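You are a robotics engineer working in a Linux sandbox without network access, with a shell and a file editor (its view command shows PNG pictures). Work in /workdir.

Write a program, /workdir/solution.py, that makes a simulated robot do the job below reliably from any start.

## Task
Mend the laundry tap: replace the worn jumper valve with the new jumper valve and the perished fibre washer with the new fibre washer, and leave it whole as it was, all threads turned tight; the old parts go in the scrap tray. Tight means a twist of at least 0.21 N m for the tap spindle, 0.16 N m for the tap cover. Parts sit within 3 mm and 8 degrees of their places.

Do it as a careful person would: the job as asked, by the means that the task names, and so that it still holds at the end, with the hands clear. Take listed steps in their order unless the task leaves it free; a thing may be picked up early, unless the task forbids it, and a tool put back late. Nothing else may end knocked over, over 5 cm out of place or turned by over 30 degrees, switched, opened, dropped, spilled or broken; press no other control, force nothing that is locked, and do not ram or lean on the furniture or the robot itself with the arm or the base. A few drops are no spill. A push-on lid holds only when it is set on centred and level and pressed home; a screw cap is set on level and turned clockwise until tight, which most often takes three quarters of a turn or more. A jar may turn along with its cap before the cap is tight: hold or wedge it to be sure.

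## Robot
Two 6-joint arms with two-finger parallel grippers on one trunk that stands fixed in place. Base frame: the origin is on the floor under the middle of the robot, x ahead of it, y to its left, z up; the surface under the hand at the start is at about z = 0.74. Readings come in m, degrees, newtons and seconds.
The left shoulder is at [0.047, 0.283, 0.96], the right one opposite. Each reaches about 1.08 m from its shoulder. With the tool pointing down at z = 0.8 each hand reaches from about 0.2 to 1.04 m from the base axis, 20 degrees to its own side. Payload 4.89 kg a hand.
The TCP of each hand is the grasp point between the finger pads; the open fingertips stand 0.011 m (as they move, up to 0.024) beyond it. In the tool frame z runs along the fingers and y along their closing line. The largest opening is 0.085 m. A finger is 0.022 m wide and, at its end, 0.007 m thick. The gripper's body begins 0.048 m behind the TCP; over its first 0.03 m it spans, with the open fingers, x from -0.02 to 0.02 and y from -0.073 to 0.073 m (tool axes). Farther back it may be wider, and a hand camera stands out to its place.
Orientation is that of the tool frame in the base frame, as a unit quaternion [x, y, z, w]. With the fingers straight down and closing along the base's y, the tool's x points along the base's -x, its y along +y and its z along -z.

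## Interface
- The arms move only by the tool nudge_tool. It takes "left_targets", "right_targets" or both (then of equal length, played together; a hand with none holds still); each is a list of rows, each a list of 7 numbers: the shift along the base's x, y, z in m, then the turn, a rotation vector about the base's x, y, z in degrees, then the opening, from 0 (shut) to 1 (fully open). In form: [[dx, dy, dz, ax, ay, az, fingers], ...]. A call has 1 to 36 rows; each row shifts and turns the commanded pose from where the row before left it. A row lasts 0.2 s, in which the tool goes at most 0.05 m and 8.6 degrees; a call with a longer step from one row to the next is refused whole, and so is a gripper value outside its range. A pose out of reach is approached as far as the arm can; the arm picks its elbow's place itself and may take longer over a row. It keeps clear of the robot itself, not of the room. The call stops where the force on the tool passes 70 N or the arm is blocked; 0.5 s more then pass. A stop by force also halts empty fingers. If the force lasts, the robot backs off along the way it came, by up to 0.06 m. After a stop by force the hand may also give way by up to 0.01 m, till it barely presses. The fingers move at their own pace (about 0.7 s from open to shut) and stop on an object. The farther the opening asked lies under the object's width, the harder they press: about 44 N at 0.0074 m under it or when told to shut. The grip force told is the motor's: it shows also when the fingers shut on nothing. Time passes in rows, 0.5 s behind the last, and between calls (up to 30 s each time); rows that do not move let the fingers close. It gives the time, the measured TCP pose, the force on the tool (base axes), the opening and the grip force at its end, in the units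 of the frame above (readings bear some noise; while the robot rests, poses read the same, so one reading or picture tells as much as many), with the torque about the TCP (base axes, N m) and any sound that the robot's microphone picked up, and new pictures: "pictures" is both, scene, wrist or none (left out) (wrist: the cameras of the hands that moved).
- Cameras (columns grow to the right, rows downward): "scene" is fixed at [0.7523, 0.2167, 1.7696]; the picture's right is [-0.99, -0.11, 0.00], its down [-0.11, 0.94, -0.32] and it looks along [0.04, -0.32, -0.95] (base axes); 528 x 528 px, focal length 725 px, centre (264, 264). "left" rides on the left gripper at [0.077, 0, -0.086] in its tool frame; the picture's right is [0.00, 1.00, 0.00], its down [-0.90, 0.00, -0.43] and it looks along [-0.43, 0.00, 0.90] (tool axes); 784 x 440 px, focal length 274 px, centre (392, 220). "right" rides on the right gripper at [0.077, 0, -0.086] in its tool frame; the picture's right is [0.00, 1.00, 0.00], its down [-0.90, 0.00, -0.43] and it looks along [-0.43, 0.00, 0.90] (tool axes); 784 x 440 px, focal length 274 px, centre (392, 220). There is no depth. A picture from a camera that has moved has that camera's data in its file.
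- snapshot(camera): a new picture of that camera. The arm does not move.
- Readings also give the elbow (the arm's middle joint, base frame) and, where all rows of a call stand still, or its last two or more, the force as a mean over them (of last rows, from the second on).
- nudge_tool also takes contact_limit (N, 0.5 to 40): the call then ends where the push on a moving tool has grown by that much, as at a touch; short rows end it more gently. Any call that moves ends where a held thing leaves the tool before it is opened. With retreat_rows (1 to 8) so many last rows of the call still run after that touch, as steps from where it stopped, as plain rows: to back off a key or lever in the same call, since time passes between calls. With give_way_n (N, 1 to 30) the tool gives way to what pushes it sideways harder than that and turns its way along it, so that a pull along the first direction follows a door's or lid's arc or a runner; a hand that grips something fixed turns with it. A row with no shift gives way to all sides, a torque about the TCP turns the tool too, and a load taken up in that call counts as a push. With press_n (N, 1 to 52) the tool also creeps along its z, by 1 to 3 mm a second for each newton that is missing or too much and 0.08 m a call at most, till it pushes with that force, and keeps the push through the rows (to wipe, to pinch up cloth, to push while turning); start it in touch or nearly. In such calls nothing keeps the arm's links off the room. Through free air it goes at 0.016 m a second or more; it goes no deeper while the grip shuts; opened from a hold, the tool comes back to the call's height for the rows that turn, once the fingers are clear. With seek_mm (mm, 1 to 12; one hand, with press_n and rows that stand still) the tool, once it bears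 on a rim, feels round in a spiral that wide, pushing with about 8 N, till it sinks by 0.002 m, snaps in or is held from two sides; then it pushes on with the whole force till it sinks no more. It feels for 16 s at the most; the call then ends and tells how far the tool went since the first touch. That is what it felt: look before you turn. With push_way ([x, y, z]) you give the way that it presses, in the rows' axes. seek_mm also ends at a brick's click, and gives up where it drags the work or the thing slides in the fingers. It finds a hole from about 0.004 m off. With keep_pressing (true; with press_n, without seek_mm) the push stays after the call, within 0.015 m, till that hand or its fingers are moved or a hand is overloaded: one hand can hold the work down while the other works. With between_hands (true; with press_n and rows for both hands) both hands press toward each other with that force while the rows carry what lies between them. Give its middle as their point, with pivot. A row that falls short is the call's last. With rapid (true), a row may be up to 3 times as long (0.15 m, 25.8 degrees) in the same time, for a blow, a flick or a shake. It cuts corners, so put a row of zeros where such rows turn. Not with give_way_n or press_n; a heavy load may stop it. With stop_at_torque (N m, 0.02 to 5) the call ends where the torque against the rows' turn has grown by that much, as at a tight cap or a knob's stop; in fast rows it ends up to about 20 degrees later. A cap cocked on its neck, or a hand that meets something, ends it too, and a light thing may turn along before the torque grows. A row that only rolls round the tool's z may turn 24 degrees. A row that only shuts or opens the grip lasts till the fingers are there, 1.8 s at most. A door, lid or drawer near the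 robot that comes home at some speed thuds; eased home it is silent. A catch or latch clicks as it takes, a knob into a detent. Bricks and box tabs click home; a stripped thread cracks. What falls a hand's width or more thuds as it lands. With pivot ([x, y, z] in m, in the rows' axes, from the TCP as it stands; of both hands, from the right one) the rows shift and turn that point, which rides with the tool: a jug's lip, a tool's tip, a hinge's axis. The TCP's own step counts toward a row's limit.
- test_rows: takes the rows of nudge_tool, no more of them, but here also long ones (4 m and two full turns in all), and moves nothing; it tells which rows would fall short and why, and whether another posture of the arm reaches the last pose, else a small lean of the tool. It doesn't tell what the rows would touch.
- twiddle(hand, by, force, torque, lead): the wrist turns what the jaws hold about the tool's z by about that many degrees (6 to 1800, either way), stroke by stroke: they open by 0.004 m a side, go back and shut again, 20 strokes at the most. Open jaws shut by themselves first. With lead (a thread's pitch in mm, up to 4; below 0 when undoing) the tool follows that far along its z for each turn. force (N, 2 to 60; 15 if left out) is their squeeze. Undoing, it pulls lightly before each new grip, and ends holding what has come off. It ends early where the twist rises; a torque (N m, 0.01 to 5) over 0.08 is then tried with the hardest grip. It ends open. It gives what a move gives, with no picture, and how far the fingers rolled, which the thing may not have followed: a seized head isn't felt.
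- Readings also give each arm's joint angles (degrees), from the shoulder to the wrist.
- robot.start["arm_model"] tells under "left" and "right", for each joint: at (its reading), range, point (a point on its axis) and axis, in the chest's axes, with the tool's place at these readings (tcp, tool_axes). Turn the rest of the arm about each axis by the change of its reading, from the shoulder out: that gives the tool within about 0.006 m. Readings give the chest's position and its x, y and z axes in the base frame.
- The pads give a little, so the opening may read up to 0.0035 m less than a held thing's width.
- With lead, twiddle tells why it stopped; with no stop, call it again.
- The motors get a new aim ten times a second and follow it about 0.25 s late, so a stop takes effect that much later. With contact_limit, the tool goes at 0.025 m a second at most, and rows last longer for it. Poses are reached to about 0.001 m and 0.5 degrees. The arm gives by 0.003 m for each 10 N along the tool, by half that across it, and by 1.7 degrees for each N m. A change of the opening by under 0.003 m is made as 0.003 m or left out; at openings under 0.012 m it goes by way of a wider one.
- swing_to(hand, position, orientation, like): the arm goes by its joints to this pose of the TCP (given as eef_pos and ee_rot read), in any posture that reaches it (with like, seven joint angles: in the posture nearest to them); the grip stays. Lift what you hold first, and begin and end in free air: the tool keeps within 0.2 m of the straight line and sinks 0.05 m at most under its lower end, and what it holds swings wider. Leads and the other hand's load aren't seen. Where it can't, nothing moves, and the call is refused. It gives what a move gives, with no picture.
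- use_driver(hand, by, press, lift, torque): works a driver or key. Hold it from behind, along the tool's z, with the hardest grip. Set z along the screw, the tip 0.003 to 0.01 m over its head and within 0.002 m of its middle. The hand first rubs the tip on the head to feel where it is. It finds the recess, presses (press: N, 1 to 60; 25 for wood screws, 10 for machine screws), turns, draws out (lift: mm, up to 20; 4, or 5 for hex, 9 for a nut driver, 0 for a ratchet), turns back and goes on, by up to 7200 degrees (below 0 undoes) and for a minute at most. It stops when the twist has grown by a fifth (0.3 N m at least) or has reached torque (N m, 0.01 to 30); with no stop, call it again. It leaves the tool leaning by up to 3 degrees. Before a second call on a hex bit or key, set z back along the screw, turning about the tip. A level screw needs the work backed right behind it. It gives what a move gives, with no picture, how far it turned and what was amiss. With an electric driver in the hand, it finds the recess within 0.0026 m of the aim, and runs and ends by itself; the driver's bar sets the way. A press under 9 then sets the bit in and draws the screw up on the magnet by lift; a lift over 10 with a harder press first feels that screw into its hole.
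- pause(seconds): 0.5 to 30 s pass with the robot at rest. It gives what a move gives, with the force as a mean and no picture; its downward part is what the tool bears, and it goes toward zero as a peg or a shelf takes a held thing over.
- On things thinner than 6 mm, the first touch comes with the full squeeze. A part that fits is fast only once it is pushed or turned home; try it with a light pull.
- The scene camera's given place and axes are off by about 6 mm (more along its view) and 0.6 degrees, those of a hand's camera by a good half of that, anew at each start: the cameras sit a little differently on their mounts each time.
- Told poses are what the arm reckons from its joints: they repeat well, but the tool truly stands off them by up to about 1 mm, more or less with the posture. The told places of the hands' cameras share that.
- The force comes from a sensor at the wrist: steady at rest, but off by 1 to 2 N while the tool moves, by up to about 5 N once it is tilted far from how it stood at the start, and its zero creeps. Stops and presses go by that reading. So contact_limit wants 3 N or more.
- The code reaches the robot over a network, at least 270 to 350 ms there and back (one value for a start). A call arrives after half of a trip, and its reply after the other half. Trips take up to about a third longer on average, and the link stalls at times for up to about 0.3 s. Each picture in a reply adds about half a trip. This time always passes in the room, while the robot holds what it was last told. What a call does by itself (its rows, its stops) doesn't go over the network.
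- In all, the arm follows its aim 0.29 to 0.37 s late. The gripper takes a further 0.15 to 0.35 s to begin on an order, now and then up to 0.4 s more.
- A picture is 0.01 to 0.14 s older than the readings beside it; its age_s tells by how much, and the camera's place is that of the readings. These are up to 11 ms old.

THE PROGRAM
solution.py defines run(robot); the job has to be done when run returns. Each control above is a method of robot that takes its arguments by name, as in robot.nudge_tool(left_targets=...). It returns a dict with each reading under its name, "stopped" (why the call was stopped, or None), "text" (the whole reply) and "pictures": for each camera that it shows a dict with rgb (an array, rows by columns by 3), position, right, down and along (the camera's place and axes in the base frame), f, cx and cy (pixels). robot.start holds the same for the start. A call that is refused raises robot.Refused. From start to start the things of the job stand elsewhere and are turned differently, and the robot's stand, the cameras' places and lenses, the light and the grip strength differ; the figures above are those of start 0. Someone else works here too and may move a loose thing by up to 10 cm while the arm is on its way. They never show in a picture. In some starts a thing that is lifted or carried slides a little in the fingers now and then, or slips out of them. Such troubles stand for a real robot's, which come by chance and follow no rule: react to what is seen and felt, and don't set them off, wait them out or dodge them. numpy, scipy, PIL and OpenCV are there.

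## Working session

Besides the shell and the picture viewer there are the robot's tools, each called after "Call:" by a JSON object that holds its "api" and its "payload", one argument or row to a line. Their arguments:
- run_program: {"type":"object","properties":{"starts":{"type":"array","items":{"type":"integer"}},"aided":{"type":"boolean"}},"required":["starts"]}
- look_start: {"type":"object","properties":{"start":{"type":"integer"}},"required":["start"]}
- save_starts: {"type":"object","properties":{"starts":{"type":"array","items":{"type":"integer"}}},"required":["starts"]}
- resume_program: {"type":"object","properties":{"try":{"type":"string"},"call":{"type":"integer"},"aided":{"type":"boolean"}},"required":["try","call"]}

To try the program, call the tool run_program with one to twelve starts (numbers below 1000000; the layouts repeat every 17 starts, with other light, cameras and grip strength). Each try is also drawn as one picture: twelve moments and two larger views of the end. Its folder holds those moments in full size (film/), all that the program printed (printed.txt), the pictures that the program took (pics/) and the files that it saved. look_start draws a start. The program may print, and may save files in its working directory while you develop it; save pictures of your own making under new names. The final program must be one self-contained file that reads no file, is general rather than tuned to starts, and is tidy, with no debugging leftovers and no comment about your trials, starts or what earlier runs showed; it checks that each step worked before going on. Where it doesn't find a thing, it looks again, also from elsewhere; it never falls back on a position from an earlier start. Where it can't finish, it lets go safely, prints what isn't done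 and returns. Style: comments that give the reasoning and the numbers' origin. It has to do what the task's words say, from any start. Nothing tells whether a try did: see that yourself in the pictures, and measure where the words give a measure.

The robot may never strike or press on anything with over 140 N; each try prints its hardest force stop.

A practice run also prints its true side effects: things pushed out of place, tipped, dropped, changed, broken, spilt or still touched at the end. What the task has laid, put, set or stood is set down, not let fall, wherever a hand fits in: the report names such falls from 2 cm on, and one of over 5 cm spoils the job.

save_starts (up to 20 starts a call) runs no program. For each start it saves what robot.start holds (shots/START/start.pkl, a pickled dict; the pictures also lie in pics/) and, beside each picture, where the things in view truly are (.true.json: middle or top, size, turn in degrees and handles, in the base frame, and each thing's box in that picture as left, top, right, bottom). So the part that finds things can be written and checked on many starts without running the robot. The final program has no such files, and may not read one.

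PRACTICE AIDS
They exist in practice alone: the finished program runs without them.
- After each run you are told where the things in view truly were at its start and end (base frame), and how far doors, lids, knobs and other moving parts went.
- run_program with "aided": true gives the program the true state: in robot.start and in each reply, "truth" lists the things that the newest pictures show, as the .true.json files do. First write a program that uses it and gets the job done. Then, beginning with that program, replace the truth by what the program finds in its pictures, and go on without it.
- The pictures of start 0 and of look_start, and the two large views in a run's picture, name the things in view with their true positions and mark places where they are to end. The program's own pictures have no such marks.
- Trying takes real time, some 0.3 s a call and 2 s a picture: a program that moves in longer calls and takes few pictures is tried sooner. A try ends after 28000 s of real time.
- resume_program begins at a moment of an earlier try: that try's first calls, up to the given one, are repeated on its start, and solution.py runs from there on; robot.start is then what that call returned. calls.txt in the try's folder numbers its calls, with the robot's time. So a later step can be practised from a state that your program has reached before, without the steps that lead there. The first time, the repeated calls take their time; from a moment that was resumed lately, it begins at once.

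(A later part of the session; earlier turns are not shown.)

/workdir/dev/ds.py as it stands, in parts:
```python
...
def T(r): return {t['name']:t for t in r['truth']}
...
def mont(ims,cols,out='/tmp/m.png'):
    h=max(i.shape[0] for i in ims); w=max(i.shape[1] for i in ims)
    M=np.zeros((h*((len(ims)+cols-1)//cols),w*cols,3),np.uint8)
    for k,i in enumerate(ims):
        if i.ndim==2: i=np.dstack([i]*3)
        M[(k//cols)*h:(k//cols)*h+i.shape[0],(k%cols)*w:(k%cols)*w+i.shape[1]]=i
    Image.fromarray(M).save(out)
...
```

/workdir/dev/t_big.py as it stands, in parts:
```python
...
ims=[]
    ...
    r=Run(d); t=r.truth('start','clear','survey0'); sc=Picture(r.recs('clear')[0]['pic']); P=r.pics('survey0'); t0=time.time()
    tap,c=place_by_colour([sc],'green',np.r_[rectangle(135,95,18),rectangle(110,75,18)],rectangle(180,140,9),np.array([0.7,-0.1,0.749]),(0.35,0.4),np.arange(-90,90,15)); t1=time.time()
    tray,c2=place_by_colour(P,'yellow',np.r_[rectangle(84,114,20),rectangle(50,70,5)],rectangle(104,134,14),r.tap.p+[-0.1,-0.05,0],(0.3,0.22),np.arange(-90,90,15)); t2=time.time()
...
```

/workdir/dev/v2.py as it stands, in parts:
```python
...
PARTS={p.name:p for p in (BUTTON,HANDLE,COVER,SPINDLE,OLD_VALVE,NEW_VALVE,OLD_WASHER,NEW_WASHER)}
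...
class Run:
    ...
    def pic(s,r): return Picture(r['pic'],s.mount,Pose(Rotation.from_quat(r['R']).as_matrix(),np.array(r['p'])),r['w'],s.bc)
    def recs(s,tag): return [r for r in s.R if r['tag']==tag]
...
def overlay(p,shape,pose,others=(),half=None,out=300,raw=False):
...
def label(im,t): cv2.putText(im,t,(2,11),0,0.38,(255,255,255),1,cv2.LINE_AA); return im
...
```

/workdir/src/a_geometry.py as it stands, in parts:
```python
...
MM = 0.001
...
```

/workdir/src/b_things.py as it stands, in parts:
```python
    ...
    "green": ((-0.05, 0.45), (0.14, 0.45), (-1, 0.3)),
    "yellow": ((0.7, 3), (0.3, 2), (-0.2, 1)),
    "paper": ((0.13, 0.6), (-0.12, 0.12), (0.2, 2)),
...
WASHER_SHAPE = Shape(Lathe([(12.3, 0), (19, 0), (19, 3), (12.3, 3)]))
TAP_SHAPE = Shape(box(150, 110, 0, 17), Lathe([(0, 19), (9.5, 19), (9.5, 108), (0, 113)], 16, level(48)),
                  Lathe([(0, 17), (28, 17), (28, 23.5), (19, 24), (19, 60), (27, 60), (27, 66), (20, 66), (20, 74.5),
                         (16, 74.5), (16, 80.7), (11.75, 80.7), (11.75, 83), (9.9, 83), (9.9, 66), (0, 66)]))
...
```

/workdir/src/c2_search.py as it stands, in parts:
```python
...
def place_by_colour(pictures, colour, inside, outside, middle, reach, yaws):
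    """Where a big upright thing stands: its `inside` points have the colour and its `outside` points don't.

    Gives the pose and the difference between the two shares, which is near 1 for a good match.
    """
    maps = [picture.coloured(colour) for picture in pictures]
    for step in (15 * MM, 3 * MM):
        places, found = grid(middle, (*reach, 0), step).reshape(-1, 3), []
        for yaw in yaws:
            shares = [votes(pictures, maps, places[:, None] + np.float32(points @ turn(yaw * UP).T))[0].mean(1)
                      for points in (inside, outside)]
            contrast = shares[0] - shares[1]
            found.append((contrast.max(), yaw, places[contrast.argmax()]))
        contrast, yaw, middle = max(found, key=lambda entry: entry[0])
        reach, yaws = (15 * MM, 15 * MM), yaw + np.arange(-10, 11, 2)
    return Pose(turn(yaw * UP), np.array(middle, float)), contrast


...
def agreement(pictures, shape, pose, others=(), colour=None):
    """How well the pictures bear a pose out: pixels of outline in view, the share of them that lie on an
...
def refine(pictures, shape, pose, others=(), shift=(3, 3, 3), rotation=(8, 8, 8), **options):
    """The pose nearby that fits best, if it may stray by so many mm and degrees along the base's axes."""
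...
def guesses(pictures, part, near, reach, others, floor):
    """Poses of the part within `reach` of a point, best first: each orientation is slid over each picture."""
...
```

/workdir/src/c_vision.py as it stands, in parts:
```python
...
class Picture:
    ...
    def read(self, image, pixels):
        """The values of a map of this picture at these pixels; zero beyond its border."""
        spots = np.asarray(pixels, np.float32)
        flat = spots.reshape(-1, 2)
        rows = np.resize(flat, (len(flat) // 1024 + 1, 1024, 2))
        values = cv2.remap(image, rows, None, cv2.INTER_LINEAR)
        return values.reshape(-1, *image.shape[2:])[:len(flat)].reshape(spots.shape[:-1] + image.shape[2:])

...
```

View /tmp/m.png

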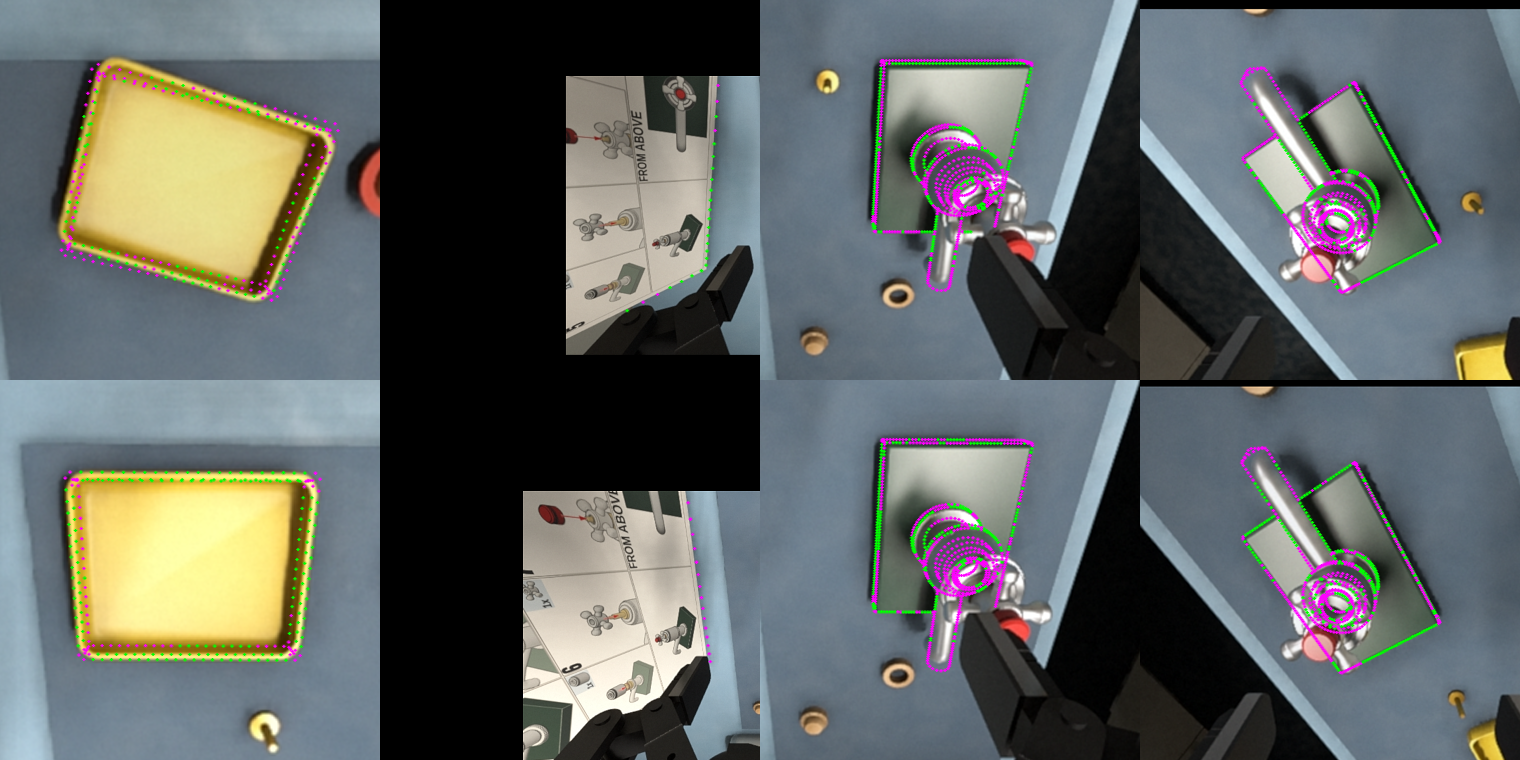

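```bash
cd /workdir && python - <<'E'
s=open('src/b_things.py').read()
s=s.replace("(0, 19), (9.5, 19), (9.5, 108), (0, 113)], 16","(0, 19), (8, 19), (8, 106), (0, 111)], 16").replace('''"yellow": ((0.7, 3), (0.3, 2), (-0.2, 1)),''','''"yellow": ((0.5, 3), (0.25, 2), (-1, 1.2)),''')
open('src/b_things.py','w').write(s)
s=open('src/c2_search.py').read()
s=s.replace("for step in (15 * MM, 3 * MM):","for step in (8 * MM, 2 * MM):").replace("reach, yaws = (15 * MM, 15 * MM), yaw + np.arange(-10, 11, 2)","reach, yaws = (10 * MM, 10 * MM), yaw + np.arange(-12, 13, 2)")
open('src/c2_search.py','w').write(s)
E
sed -i 's/np.arange(-90,90,15)/np.arange(-90,90,10)/g' dev/t_big.py; python dev/t_big.py
cat > dev/t_small.py <<'E'
exec(open('dev/v2.py').read())
import sys
out={}; ims=[]
for d in sorted(glob.glob('runs/025_*')):
    r=Run(d)
    for name,part in PARTS.items():
        rs=r.recs('close '+name)
        if not rs: continue
        t={}
        for x in rs: t.update(T(x))
        if name not in t: continue
        P=[r.pic(x) for x in rs]; c=np.array(t[name]['centre']); t0=time.time()
        others=[(TAP_SHAPE,r.tap)]
        G=guesses(P,part,c+np.random.RandomState(0).uniform(-5,5,3)*MM,12*MM,others,0.74); t1=time.time()
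        res=[]
        for g in G[:6]:
            q=refine(P,part.shape,g,others); a=agreement(P,part.shape,q,others,part.colour); res.append((a[0]*(a[1]-0.25),a,q))
        _,a,q=max(res,key=lambda e:e[0]); err=(q(part.shape.middle)-c)/MM; dt=q.tilt-t[name]['tilt']
        if 'washer' in name: dt=min(q.tilt,180-q.tilt)-min(t[name]['tilt'],180-t[name]['tilt'])
        bad=np.abs(err).max()>2.5 or abs(dt)>8
        print(d[-3:],'%-22s'%name,'tilt %3d'%t[name]['tilt'],'z %.3f'%c[2],'err',np.round(err,1),'%4.0f'%dt,np.array(a),'t %.1f %.1f'%(t1-t0,time.time()-t1),'BAD' if bad else '')
        out[d,name]=(q.R,q.p,bad)
        if bad: ims+=[label(overlay(p,part.shape,q,others,out=190),d[-3:]+name) for p in P]+[overlay(P[0],part.shape,q,others,out=190,raw=True)]
pickle.dump(out,open('dev/poses.pkl','wb'))
if ims: mont(ims[:64],8)
E
time python dev/t_small.py
```

```text
121 tap [11.75 11.96] 0 0.88 tray [-0.75  1.04] [0.08 0.49] 0 0.93 [3766.5     0.5     0.98] leaf [-3.96 -1.24] -1 0.85 t 0.4 1.2 0.4
122 tap [4.04 4.26] -4 0.84 tray [-0.04 -0.26] [-0.25  0.41] 0 0.94 [3926.72    0.58    1.  ] leaf [-7.1   0.37] 1 0.95 t 0.4 1.1 0.5
123 tap [-8.38  9.89] -8 0.72 tray [1.38 0.11] [1.46 0.44] 1 0.93 [7165.13    0.49    0.99] leaf [-1.44  1.33] 0 0.90 t 0.4 1.2 0.5
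125 tap [-15.72  -1.67] -2 0.90 tray [ 0.72 -0.33] [-0.34 -0.13] 0 0.95 [4659.34    0.56    1.  ] leaf [-4.71 -1.89] 0 0.95 t 0.4 1.2 0.5
126 tap [-1.9   4.32] -2 0.88 tray [-0.1  -0.32] [ 0.04 -0.3 ] 0 0.92 [5873.51    0.62    1.  ] leaf [-1.75 -0.95] 0 0.93 t 0.5 1.2 0.5
127 tap [-7.9   8.28] 6 0.98 tray [ 0.9  -1.28] [ 0.21 -0.37] 0 0.94 [5150.51    0.53    0.97] leaf [ 6.25 -2.91] 0 0.72 t 0.4 1.3 0.5
128 tap [-0.06 -3.81] 0 0.94 tray [ 2.06 -0.19] [0.28 0.08] 0 0.96 [3777.81    0.56    1.  ] leaf [0.47 0.09] -1 0.92 t 0.4 1.2 0.5
129 tap [-6.44 -6.2 ] 0 0.88 tray [2.44 0.2 ] [1.05 1.51] 0 0.95 [3902.06    0.57    1.  ] leaf [ 6.81 -0.24] 0 0.74 t 0.4 1.3 0.5
130 tap [-5.57 -0.75] -2 0.91 tray [-0.43  0.75] [-0.23  0.79] 0 0.94 [3903.92    0.63    0.98] leaf [ 2.14 -1.81] 0 0.74 t 0.4 1.3 0.5
131 tap [ 0.29 -4.15] 0 0.83 tray [ 1.71 -0.85] [-0.34 -0.13] 0 0.97 [3933.45    0.57    1.  ] leaf [-4.39 -2.17] -1 0.96 t 0.4 1.3 0.5
132 tap [ 4.07 -1.64] 4 0.91 tray [-0.07 -1.36] [ 0.01 -0.37] 0 0.91 [6098.97    0.58    0.98] leaf [ 3.3 -3.8] 0 0.68 t 0.4 1.2 0.5
134 tap [-16.06  -3.94] 2 0.92 tray [ 2.06 -0.06] [0.52 0.24] 0 0.90 [4530.29    0.53    0.98] leaf [-4.94 -1.56] 0 0.99 t 0.4 1.2 0.5
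121 tap button             tilt  86 z 0.758 err [ 1.2 -1.6 -2.8]  -76 [887.31   0.27   0.91] t 0.6 0.1 BAD
121 cross handle           tilt   0 z 0.759 err [-0.8  1.4 -2. ]  164 [2054.84    0.32    0.71] t 10.7 0.3 BAD
121 tap cover              tilt  90 z 0.775 err [ 0.8  0.  -0.5]    1 [1960.79    0.48    0.95] t 1.2 0.2 
121 tap spindle            tilt  85 z 0.767 err [ 0.4 -0.5 -2.1]    4 [1484.87    0.38    0.89] t 3.0 0.2 
121 worn jumper valve      tilt 101 z 0.755 err [-0.6  0.6 -0.8]    1 [621.82   0.49   0.69] t 0.5 0.1 
121 jumper valve           tilt 101 z 0.755 err [ 0.8 -0.  -1.5]    5 [607.05   0.45   0.72] t 0.5 0.1 
121 perished fibre washer  tilt 180 z 0.750 err [-0.1 -0.3 -0.9]    1 [1246.08    0.53    0.94] t 0.3 0.1 
121 fibre washer           tilt   0 z 0.750 err [ 0.  -0.2 -0.5]    2 [1252.2     0.84    0.99] t 0.3 0.1 
125 tap button             tilt   0 z 0.755 err [-0.2 -0.8 -2.3]    5 [847.99   0.61   0.95] t 0.5 0.1 
125 cross handle           tilt 180 z 0.759 err [-0.6  0.  -1.2] -179 [1994.63    0.55    0.94] t 9.2 0.3 BAD
125 tap cover              tilt   8 z 0.848 err [ 0.3 -0.9 -0.3]    4 [3636.2     0.54    0.84] t 1.7 0.4 
126 tap button             tilt  86 z 0.758 err [ 0.1 -0.7 -0.9]   -2 [718.2    0.5    0.98] t 0.5 0.1 
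126 cross handle           tilt   0 z 0.759 err [-0.1  0.2 -0.5]    0 [2036.28    0.6     0.92] t 9.1 0.3 
126 tap cover              tilt   0 z 0.844 err [ 0.1 -0.6  0.9]    0 [3816.42    0.61    0.93] t 1.5 0.4 
127 tap button             tilt   0 z 0.755 err [ 0.1 -0.6 -1.2]   14 [873.68   0.57   0.76] t 0.4 0.1 BAD
127 cross handle           tilt   0 z 0.875 err [-0.1 -0.3  0.1]    1 [2491.98    0.51    0.85] t 15.0 0.5 
128 tap button             tilt   0 z 0.755 err [-0.2 -1.  -0.6]   17 [883.19   0.54   0.84] t 0.5 0.1 BAD
128 cross handle           tilt   0 z 0.759 err [-0.6 -0.4 -0.9]  177 [2003.99    0.39    0.87] t 9.7 0.3 BAD
128 tap cover              tilt  90 z 0.775 err [-0.5 -0.1  0. ]    1 [1430.42    0.46    0.87] t 0.9 0.2 
128 tap spindle            tilt  79 z 0.772 err [-11.4   6.5   4.6]  -26 [1107.28    0.15    0.89] t 2.3 0.2 BAD
128 worn jumper valve      tilt 101 z 0.759 err [-0.1  0.4  0. ]    1 [601.18   0.51   0.61] t 0.5 0.1 
128 jumper valve           tilt 101 z 0.746 err [-0.3 -0.3  0.5]    3 [412.95   0.47   0.53] t 0.4 0.1 
128 perished fibre washer  tilt  29 z 0.760 err [-0.1 -0.  -0.7]    3 [854.5    0.52   0.48] t 0.2 0.1 
128 fibre washer           tilt  48 z 0.764 err [ 0.3  0.1 -0.8]    1 [1121.45    0.6     0.98] t 0.3 0.1 
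129 tap button             tilt  87 z 0.758 err [ 0.9  0.7 -2. ]  -68 [665.35   0.3    0.6 ] t 0.4 0.1 BAD
129 cross handle           tilt   0 z 0.759 err [ 1.   0.3 -0.7]    1 [2092.56    0.42    0.89] t 9.3 0.3 
129 tap cover              tilt  90 z 0.774 err [1.1 0.3 0.4]    1 [1505.49    0.41    0.93] t 1.1 0.3 
129 tap spindle            tilt  79 z 0.768 err [ 0.9  0.6 -0.6]    2 [1099.68    0.38    0.65] t 4.1 0.3 
129 worn jumper valve      tilt  37 z 0.834 err [  1.4  -9.1 -15.8]  132 [448.41   0.52   0.93] t 0.9 0.2 BAD
130 tap button             tilt   0 z 0.755 err [-0.   0.1 -0.5]    7 [879.55   0.58   0.8 ] t 0.6 0.1 
130 cross handle           tilt 180 z 0.759 err [-0.9  0.8 -1.5] -179 [2023.45    0.46    0.77] t 10.9 0.3 BAD
130 tap cover              tilt   0 z 0.772 err [-0.5 -0.  -0.4]    1 [3754.94    0.62    0.8 ] t 1.2 0.3 
130 tap spindle            tilt  67 z 0.772 err [-0.9  0.8 -0.4]    0 [1648.04    0.48    0.96] t 3.2 0.2 
130 worn jumper valve      tilt 101 z 0.755 err [-0.5 -0.4  0.2]    1 [601.45   0.48   0.48] t 0.5 0.1 
130 jumper valve           tilt 101 z 0.755 err [-1.1  0.6 -0.2]    2 [591.58   0.57   0.65] t 0.5 0.1 
130 perished fibre washer  tilt 180 z 0.754 err [-0.   0.1 -0.6]    1 [1244.63    0.79    0.86] t 0.3 0.1 
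130 fibre washer           tilt   0 z 0.754 err [-0.2  0.9 -0.8]    1 [1239.81    0.74    0.95] t 0.3 0.1 
131 tap button             tilt   0 z 0.755 err [ 0.4  0.4 -1.4]    5 [884.27   0.6    0.81] t 0.5 0.1 
131 cross handle           tilt   0 z 0.759 err [ 0.2  0.3 -1. ]  179 [1467.65    0.46    0.92] t 9.8 0.4 BAD
131 tap cover              tilt  90 z 0.765 err [ 0.5 -0.4 -0.2]    0 [1312.53    0.51    0.95] t 0.9 0.2 
131 tap spindle            tilt  90 z 0.763 err [ 0.6 -0.7 -2.7]    8 [1502.12    0.39    0.93] t 3.0 0.2 BAD
131 worn jumper valve      tilt 101 z 0.755 err [-0.1 -0.1  0.2]    5 [620.7    0.44   0.72] t 0.5 0.1 
132 tap button             tilt   0 z 0.755 err [-0.7 -0.6 -1.4]    3 [869.     0.62   0.95] t 0.6 0.1 
132 cross handle           tilt 180 z 0.763 err [-0.2 -0.6 -1.7] -179 [1499.62    0.46    0.62] t 8.7 0.4 BAD
132 tap spindle            tilt  90 z 0.763 err [-0.5 -0.6  0.1]    2 [1579.87    0.45    0.93] t 3.1 0.2 
132 worn jumper valve      tilt   0 z 0.833 err [ -0.1  -3.  -15.3]  173 [449.16   0.52   0.94] t 0.9 0.2 BAD
134 tap button             tilt 180 z 0.755 err [-0.2 -0.4  1.2] -178 [639.56   0.75   0.66] t 0.8 0.1 BAD
134 cross handle           tilt   0 z 0.759 err [-0.3  0.5 -0.5]    0 [2031.74    0.49    0.86] t 10.5 0.3 
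134 tap cover              tilt   0 z 0.772 err [ 0.4 -0.6  0. ]    0 [3774.55    0.62    0.8 ] t 1.1 0.2 
134 tap spindle            tilt  90 z 0.763 err [-0.3  0.2 -0.6]    0 [1515.79    0.48    0.95] t 3.0 0.2 
134 worn jumper valve      tilt 101 z 0.755 err [ 0.2  0.7 -1.7]    2 [587.01   0.53   0.67] t 0.6 0.1 
134 jumper valve           tilt  54 z 0.757 err [-0.7 -0.5 -1. ]   -0 [656.26   0.46   0.91] t 0.6 0.1 
134 perished fibre washer  tilt 180 z 0.750 err [ 0.1 -0.1 -0.4]    1 [1224.76    0.73    0.64] t 0.3 0.1 
134 fibre washer           tilt  20 z 0.764 err [ 0.6 -0.5  0.2]    2 [1271.57    0.78    0.98] t 0.3 0.1 
real	2m49.183s
user	5m19.017s
sys	0m0.799s
```

View /tmp/m.png

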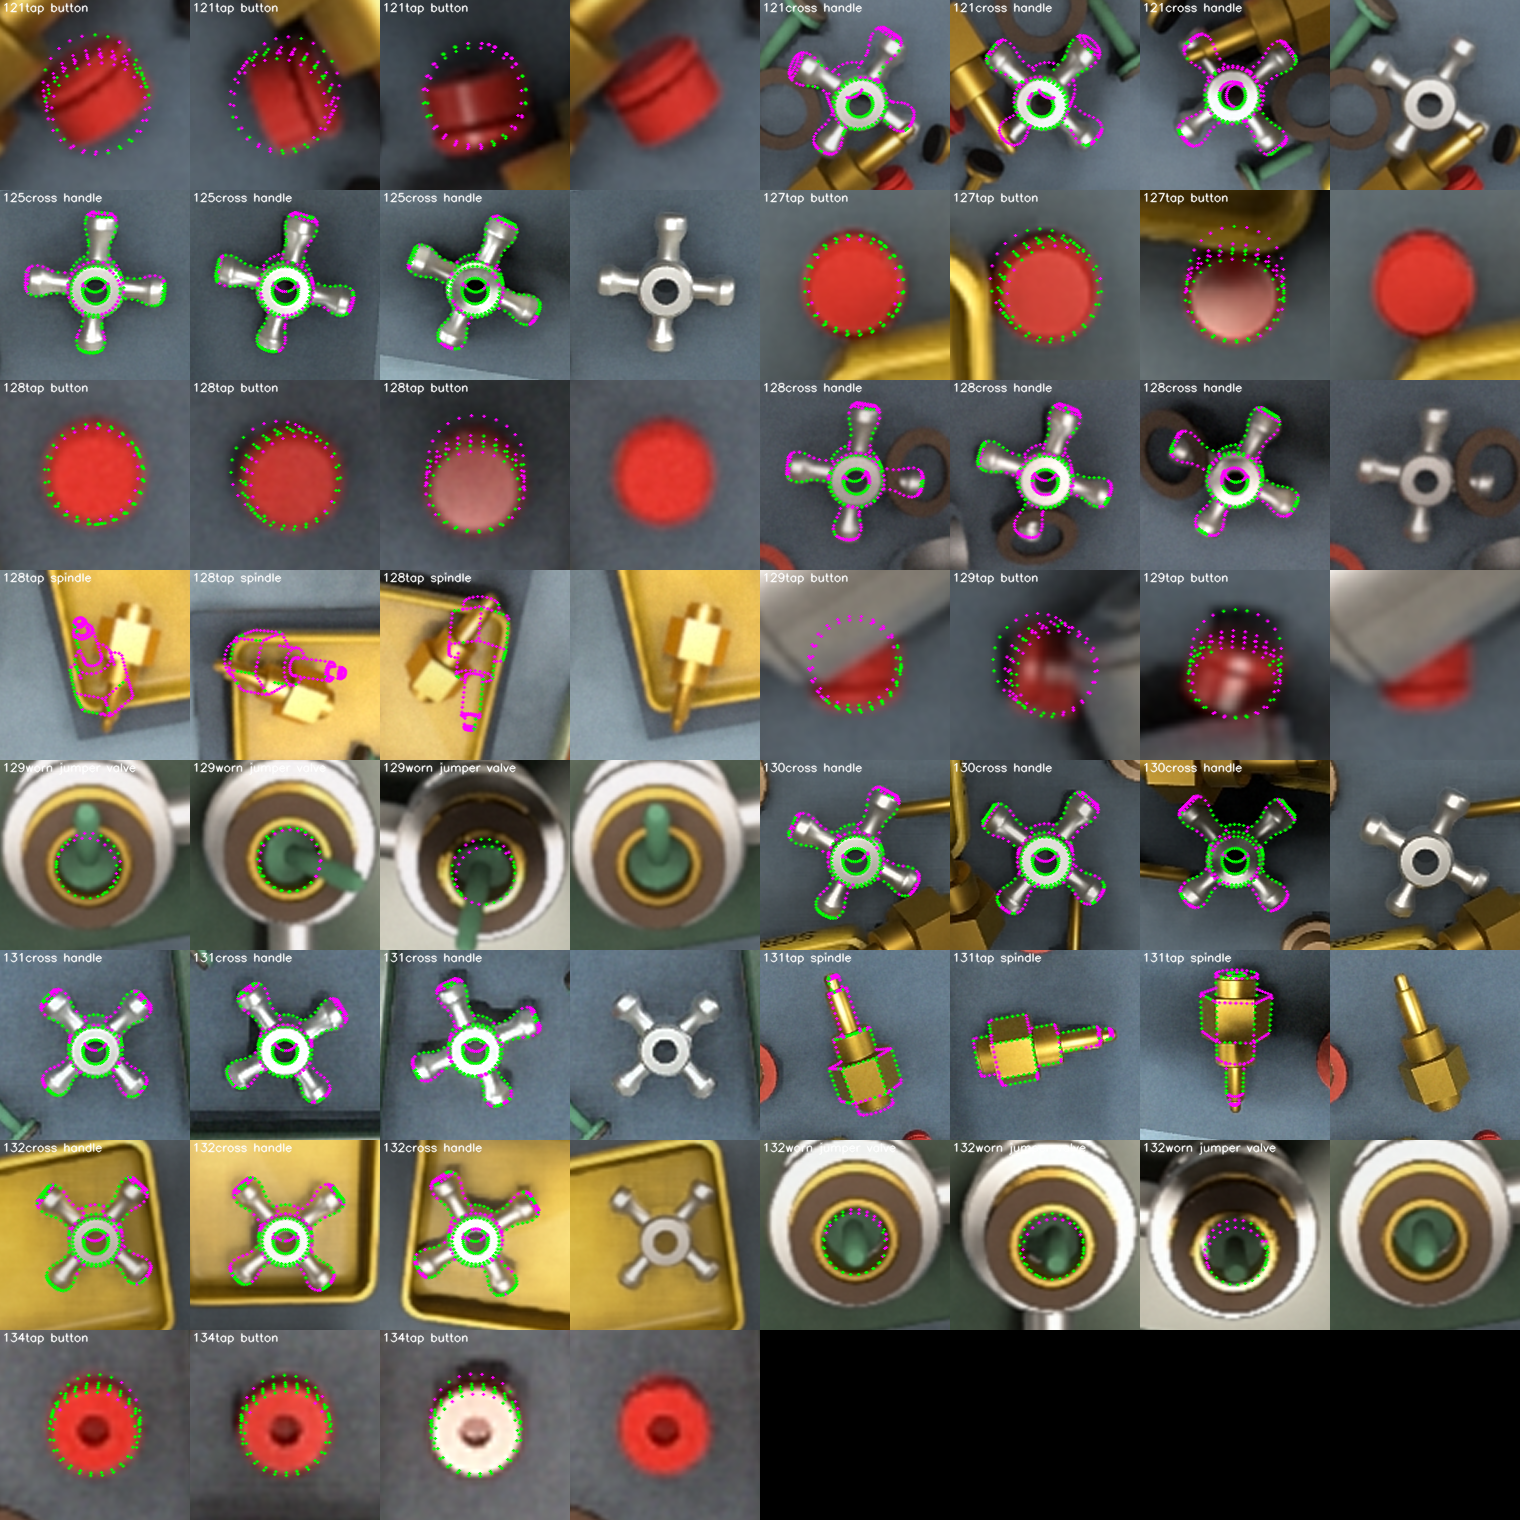

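```bash
cd /workdir && python - <<'E'
import glob,re
v=[]
for f in sorted(glob.glob('runs/02[345]*/log.txt')):
    for l in open(f):
        if l.startswith('   pull'):
            x=eval(l[8:].replace('np.float64','')); v.append(min(b for a,b in x))
print(sorted(v))
E
grep -h -A3 "in .*\|seek" runs/024_start10[89]/log.txt | grep -v "gripped\|lifted\|arrived\|^--" | tail -32 | cut -c1-260; grep -h "'name': 'fibre washer'" runs/024*/log.txt | cut -c1-170; grep -h tighten runs/024*/log.txt | cut -c1-150; grep -h "screw 4" runs/024*/log.txt | awk '{print $8,$14}' | xargs
```

```text
[-17.2, -14.2, -14.0, -13.7, -13.7, -13.7, -12.5, -11.8, -11.3, -11.1, -8.9, -7.4]
       {'name': 'jumper valve', 'centre': [0.82, -0.218, 0.833], 'size': [0.018, 0.018, 0.036], 'yaw': -133.0, 'tilt': 0, 'foot_top_z': [0.815, 0.851]}
 317.4 got fibre washer [0.5545, -0.1679, 0.7766] yaw 0.0 F [-0.5, 0.1, 0.1] Tz 0.0 w 0.0375 38.8  
 330.7 in -0.0029 [0.8206, -0.2185, 0.8448] yaw 0.0 F [-1.3, 0.1, 2.7] Tz 0.01 w 0.0363 38.7  
 339.6 centre [0.8193, -0.2183, 0.8481] yaw 90.2 F [-0.5, -0.2, -0.3] Tz 0.0 w 0.0391 0.1  
 348.7 centre [0.8201, -0.2189, 0.8471] yaw -0.2 F [-0.9, 0.1, -0.3] Tz -0.02 w 0.0391 0.0  
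       {'name': 'fibre washer', 'centre': [0.82, -0.218, 0.831], 'size': [0.038, 0.038, 0.003], 'yaw': -165.0, 'tilt': 0, 'foot_top_z': [0.83, 0.833]}
 371.6 in 0.0000 [0.8197, -0.2179, 0.8655] yaw 150.1 F [-0.6, 0.1, 0.8] Tz -0.01 w 0.0285 38.7 stopped in row 8 (right hand): the force on the tool changed by as much as was asked; the  
 377.6 regrip [0.8197, -0.218, 0.8654] yaw 150.0 F [-0.8, 0.2, 0.4] Tz -0.03 w 0.0285 38.4  
 382.0 screw 0 [0.8198, -0.2185, 0.8641] yaw -150.2 F [-2.0, 0.3, 5.8] Tz 0.03 w 0.0285 38.8  
 392.4 regrip [0.8205, -0.2184, 0.8638] yaw 149.9 F [-0.5, 0.5, -0.2] Tz -0.02 w 0.0285 39.1  
 434.8 screw 4 [0.8198, -0.2187, 0.8597] yaw -94.6 F [0.8, 0.4, 0.9] Tz -0.45 w 0.0288 38.9 stopped in row 23 (right hand): the torque grew by the amount asked; the commanded pose is 
   tighten [(-93.7, 0.35), (-95.1, 0.41), (-96.3, 0.54)]
 438.4 tight [0.8198, -0.2186, 0.8596] yaw -96.3 F [-1.1, 0.3, 1.4] Tz 0.54 w 0.0288 38.8  
       {'name': 'tap spindle', 'centre': [0.82, -0.218, 0.858], 'size': [0.029, 0.033, 0.068], 'yaw': -126.0, 'tilt': 0, 'foot_top_z': [0.824, 0.892]} {'name': 'tap body', 'centre': [0.839, -0.218, 0.79], 'size': [0.188, 0.11, 0.083], 'yaw': 180.0, 'tilt': 0, 
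 467.9 in 0.0006 [0.8198, -0.218, 0.8566] yaw 151.5 F [-1.4, -0.1, 0.6] Tz 0.0 w 0.0521 37.8 stopped in row 20 (right hand): the force on the tool changed by as much as was asked; the 
 472.3 regrip [0.8201, -0.2181, 0.8559] yaw 151.5 F [-1.1, 0.1, 0.0] Tz 0.01 w 0.0521 37.7  
 476.0 screw 0 [0.8199, -0.2181, 0.8547] yaw -148.4 F [-2.3, -0.2, 5.7] Tz 0.01 w 0.0521 38.5  
 485.9 regrip [0.8202, -0.2181, 0.8555] yaw 151.8 F [-1.0, -0.4, 2.9] Tz -0.03 w 0.0515 38.3  
 530.5 screw 4 [0.82, -0.2181, 0.8502] yaw -74.7 F [-0.1, 0.1, 0.8] Tz -0.21 w 0.0515 38.6 stopped in row 21 (right hand): the torque grew by the amount asked; the commanded pose is 
   tighten [(-75.9, 0.18), (-78.3, 0.22), (-81.0, 0.25), (-83.1, 0.28), (-85.9, 0.29), (-88.4, 0.31), (-89.8, 0.76)]
 539.1 tight [0.82, -0.2181, 0.8501] yaw -89.8 F [-0.8, -0.5, -0.1] Tz 0.76 w 0.0515 38.5  
       {'name': 'tap cover', 'centre': [0.82, -0.218, 0.838], 'size': [0.052, 0.052, 0.046], 'yaw': -124.0, 'tilt': 0, 'foot_top_z': [0.815, 0.861]} {'name': 'tap body', 'centre': [0.839, -0.218, 0.79], 'size': [0.188, 0.11, 0.083], 'yaw': 180.0, 'tilt': 0, 'f
 567.4 in 0.0004 [0.8196, -0.2177, 0.8864] yaw 1.1 F [-0.6, -0.1, 1.0] Tz -0.02 w 0.058 37.9 stopped in row 9 (right hand): the force on the tool changed by as much as was asked; the  
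       {'name': 'cross handle', 'centre': [0.82, -0.217, 0.875], 'size': [0.058, 0.058, 0.02], 'yaw': -180.0, 'tilt': 0, 'foot_top_z': [0.865, 0.885]}
 581.6 got tap button [0.7604, -0.3178, 0.7747] yaw -0.3 F [-1.2, -0.4, 0.6] Tz -0.01 w 0.018 38.6  
 589.3 in 0.0018 [0.8203, -0.2183, 0.9123] yaw -0.3 F [-0.7, -0.1, 1.4] Tz 0.01 w 0.018 38.2 stopped in row 4 (right hand): the force on the tool changed by as much as was asked; the  
 596.3 seek [0.8213, -0.2177, 0.9121] yaw -0.5 F [-1.5, -0.5, 1.8] Tz -0.01 w 0.018 38.6 stopped in row 1 (right hand): it sank and bears again, or is held from two sides; the com ['the right tool went since the first touch: [0.0007, 0.0005, 0.0001]']
   press [(0.912, 4.0), (0.912, 7.6), (0.912, 11.1), (0.9119, 14.8), (0.9119, 18.5), (0.9118, 22.3), (0.9118, 25.7), (0.9096, 25.8), (0.9089, 28.7), (0.9088, 31.1), (0.9088, 34.7), (0.9089, 37.6)]
 611.0  [0.8221, -0.2179, 0.9089] yaw -0.5 F [-8.7, -2.2, 37.6] Tz 0.0 w 0.018 38.7  
       {'name': 'tap button', 'centre': [0.82, -0.218, 0.891], 'size': [0.018, 0.018, 0.012], 'yaw': -180.0, 'tilt': 0, 'foot_top_z': [0.885, 0.897]}
 620.1 touch button [0.8217, -0.2178, 0.9211] yaw -0.3 F [-0.9, 0.4, 1.5] Tz -0.01 w 0.0 29.4 stopped in row 3 (right hand): the force on the tool changed by as much as was asked; the  
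DONE
       {'name': 'fibre washer', 'centre': [0.821, -0.118, 0.833], 'size': [0.038, 0.038, 0.003], 'yaw': 180.0, 'tilt': 4, 'foot_top_z': [0.829, 0.836]}
       {'name': 'fibre washer', 'centre': [0.82, -0.167, 0.831], 'size': [0.038, 0.038, 0.003], 'yaw': 180.0, 'tilt': 0, 'foot_top_z': [0.83, 0.833]}
       {'name': 'fibre washer', 'centre': [0.82, -0.218, 0.831], 'size': [0.038, 0.038, 0.003], 'yaw': -165.0, 'tilt': 0, 'foot_top_z': [0.83, 0.833]}
       {'name': 'fibre washer', 'centre': [0.82, -0.118, 0.831], 'size': [0.038, 0.038, 0.003], 'yaw': 180.0, 'tilt': 0, 'foot_top_z': [0.83, 0.833]}
       {'name': 'fibre washer', 'centre': [0.82, -0.169, 0.831], 'size': [0.038, 0.038, 0.003], 'yaw': -180.0, 'tilt': 0, 'foot_top_z': [0.83, 0.833]}
       {'name': 'fibre washer', 'centre': [0.82, -0.118, 0.831], 'size': [0.038, 0.038, 0.003], 'yaw': 180.0, 'tilt': 0, 'foot_top_z': [0.83, 0.833]}
       {'name': 'fibre washer', 'centre': [0.82, -0.118, 0.831], 'size': [0.038, 0.038, 0.003], 'yaw': -180.0, 'tilt': 0, 'foot_top_z': [0.83, 0.833]}
       {'name': 'fibre washer', 'centre': [0.82, -0.119, 0.831], 'size': [0.038, 0.038, 0.003], 'yaw': -180.0, 'tilt': 0, 'foot_top_z': [0.83, 0.833]}
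       {'name': 'fibre washer', 'centre': [0.82, -0.118, 0.831], 'size': [0.038, 0.038, 0.003], 'yaw': -180.0, 'tilt': 0, 'foot_top_z': [0.83, 0.833]}
       {'name': 'fibre washer', 'centre': [0.82, -0.067, 0.833], 'size': [0.038, 0.038, 0.003], 'yaw': 180.0, 'tilt': 4, 'foot_top_z': [0.829, 0.836]}
   tighten [(-93.9, 0.33), (-95.1, 0.48)]
   tighten [(-74.2, 0.18), (-76.4, 0.21), (-79.0, 0.24), (-81.5, 0.26), (-84.1, 0.3), (-86.4, 0.32), (-88.9, 0.28), (-91.0, 0.65)]
   tighten [(-95.3, 0.14), (-96.5, 0.59)]
   tighten [(-76.9, 0.25), (-79.6, 0.28), (-81.8, 0.32), (-84.1, 0.32), (-86.8, 0.29), (-88.5, 0.8)]
   tighten [(-93.7, 0.35), (-95.1, 0.41), (-96.3, 0.54)]
   tighten [(-75.9, 0.18), (-78.3, 0.22), (-81.0, 0.25), (-83.1, 0.28), (-85.9, 0.29), (-88.4, 0.31), (-89.8, 0.76)]
   tighten [(-93.2, 0.39), (-94.8, 0.5)]
   tighten [(-78.3, 0.24), (-80.8, 0.29), (-83.4, 0.33), (-85.8, 0.33), (-88.4, 0.3), (-90.4, 0.43), (-92.8, 0.63)]
   tighten [(-91.7, 0.26), (-93.2, 0.39), (-94.5, 0.47)]
   tighten [(-78.1, 0.22), (-80.7, 0.28), (-83.1, 0.3), (-85.7, 0.32), (-87.9, 0.32), (-89.2, 1.03)]
   tighten [(-93.6, 0.15), (-94.9, 0.42), (-96.3, 0.47)]
   tighten [(-77.7, 0.23), (-80.2, 0.26), (-82.6, 0.29), (-85.3, 0.3), (-87.6, 0.3), (-89.5, 0.63)]
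   tighten [(-93.4, 0.38), (-94.7, 0.48)]
   tighten [(-77.7, 0.23), (-80.3, 0.24), (-82.8, 0.3), (-85.2, 0.27), (-87.9, 0.27), (-89.7, 0.67)]
   tighten [(-94.4, 0.39), (-95.8, 0.53)]
   tighten [(-79.3, 0.25), (-81.9, 0.27), (-84.2, 0.31), (-86.7, 0.32), (-89.4, 0.31), (-91.1, 0.7)]
   tighten [(-94.0, 0.35), (-95.3, 0.53)]
   tighten [(-77.3, 0.23), (-80.0, 0.26), (-82.5, 0.29), (-84.9, 0.31), (-87.2, 0.32), (-89.4, 0.69)]
   tighten [(-93.1, 0.36), (-94.6, 0.45), (-95.8, 0.49)]
   tighten [(-73.7, 0.19), (-76.1, 0.21), (-78.8, 0.25), (-81.2, 0.27), (-83.7, 0.31), (-86.3, 0.3), (-88.5, 0.3), (-90.4, 0.63)]
-94.5 -0.49 -72.6 -0.18 -96.5 -0.53 -76.8 -0.16 -94.6 -0.45 -74.7 -0.21 -93.9 -0.43 -78.0 -0.2 -91.8 -0.33 -76.6 -0.24 -94.1 -0.4 -76.4 -0.2 -94.5 -0.49 -76.9 -0.22 -94.9 -0.46 -78.6 -0.23 -94.9 -0.48 -76.5 -0.2 -93.4 -0.39 -72.3 -0.17
```

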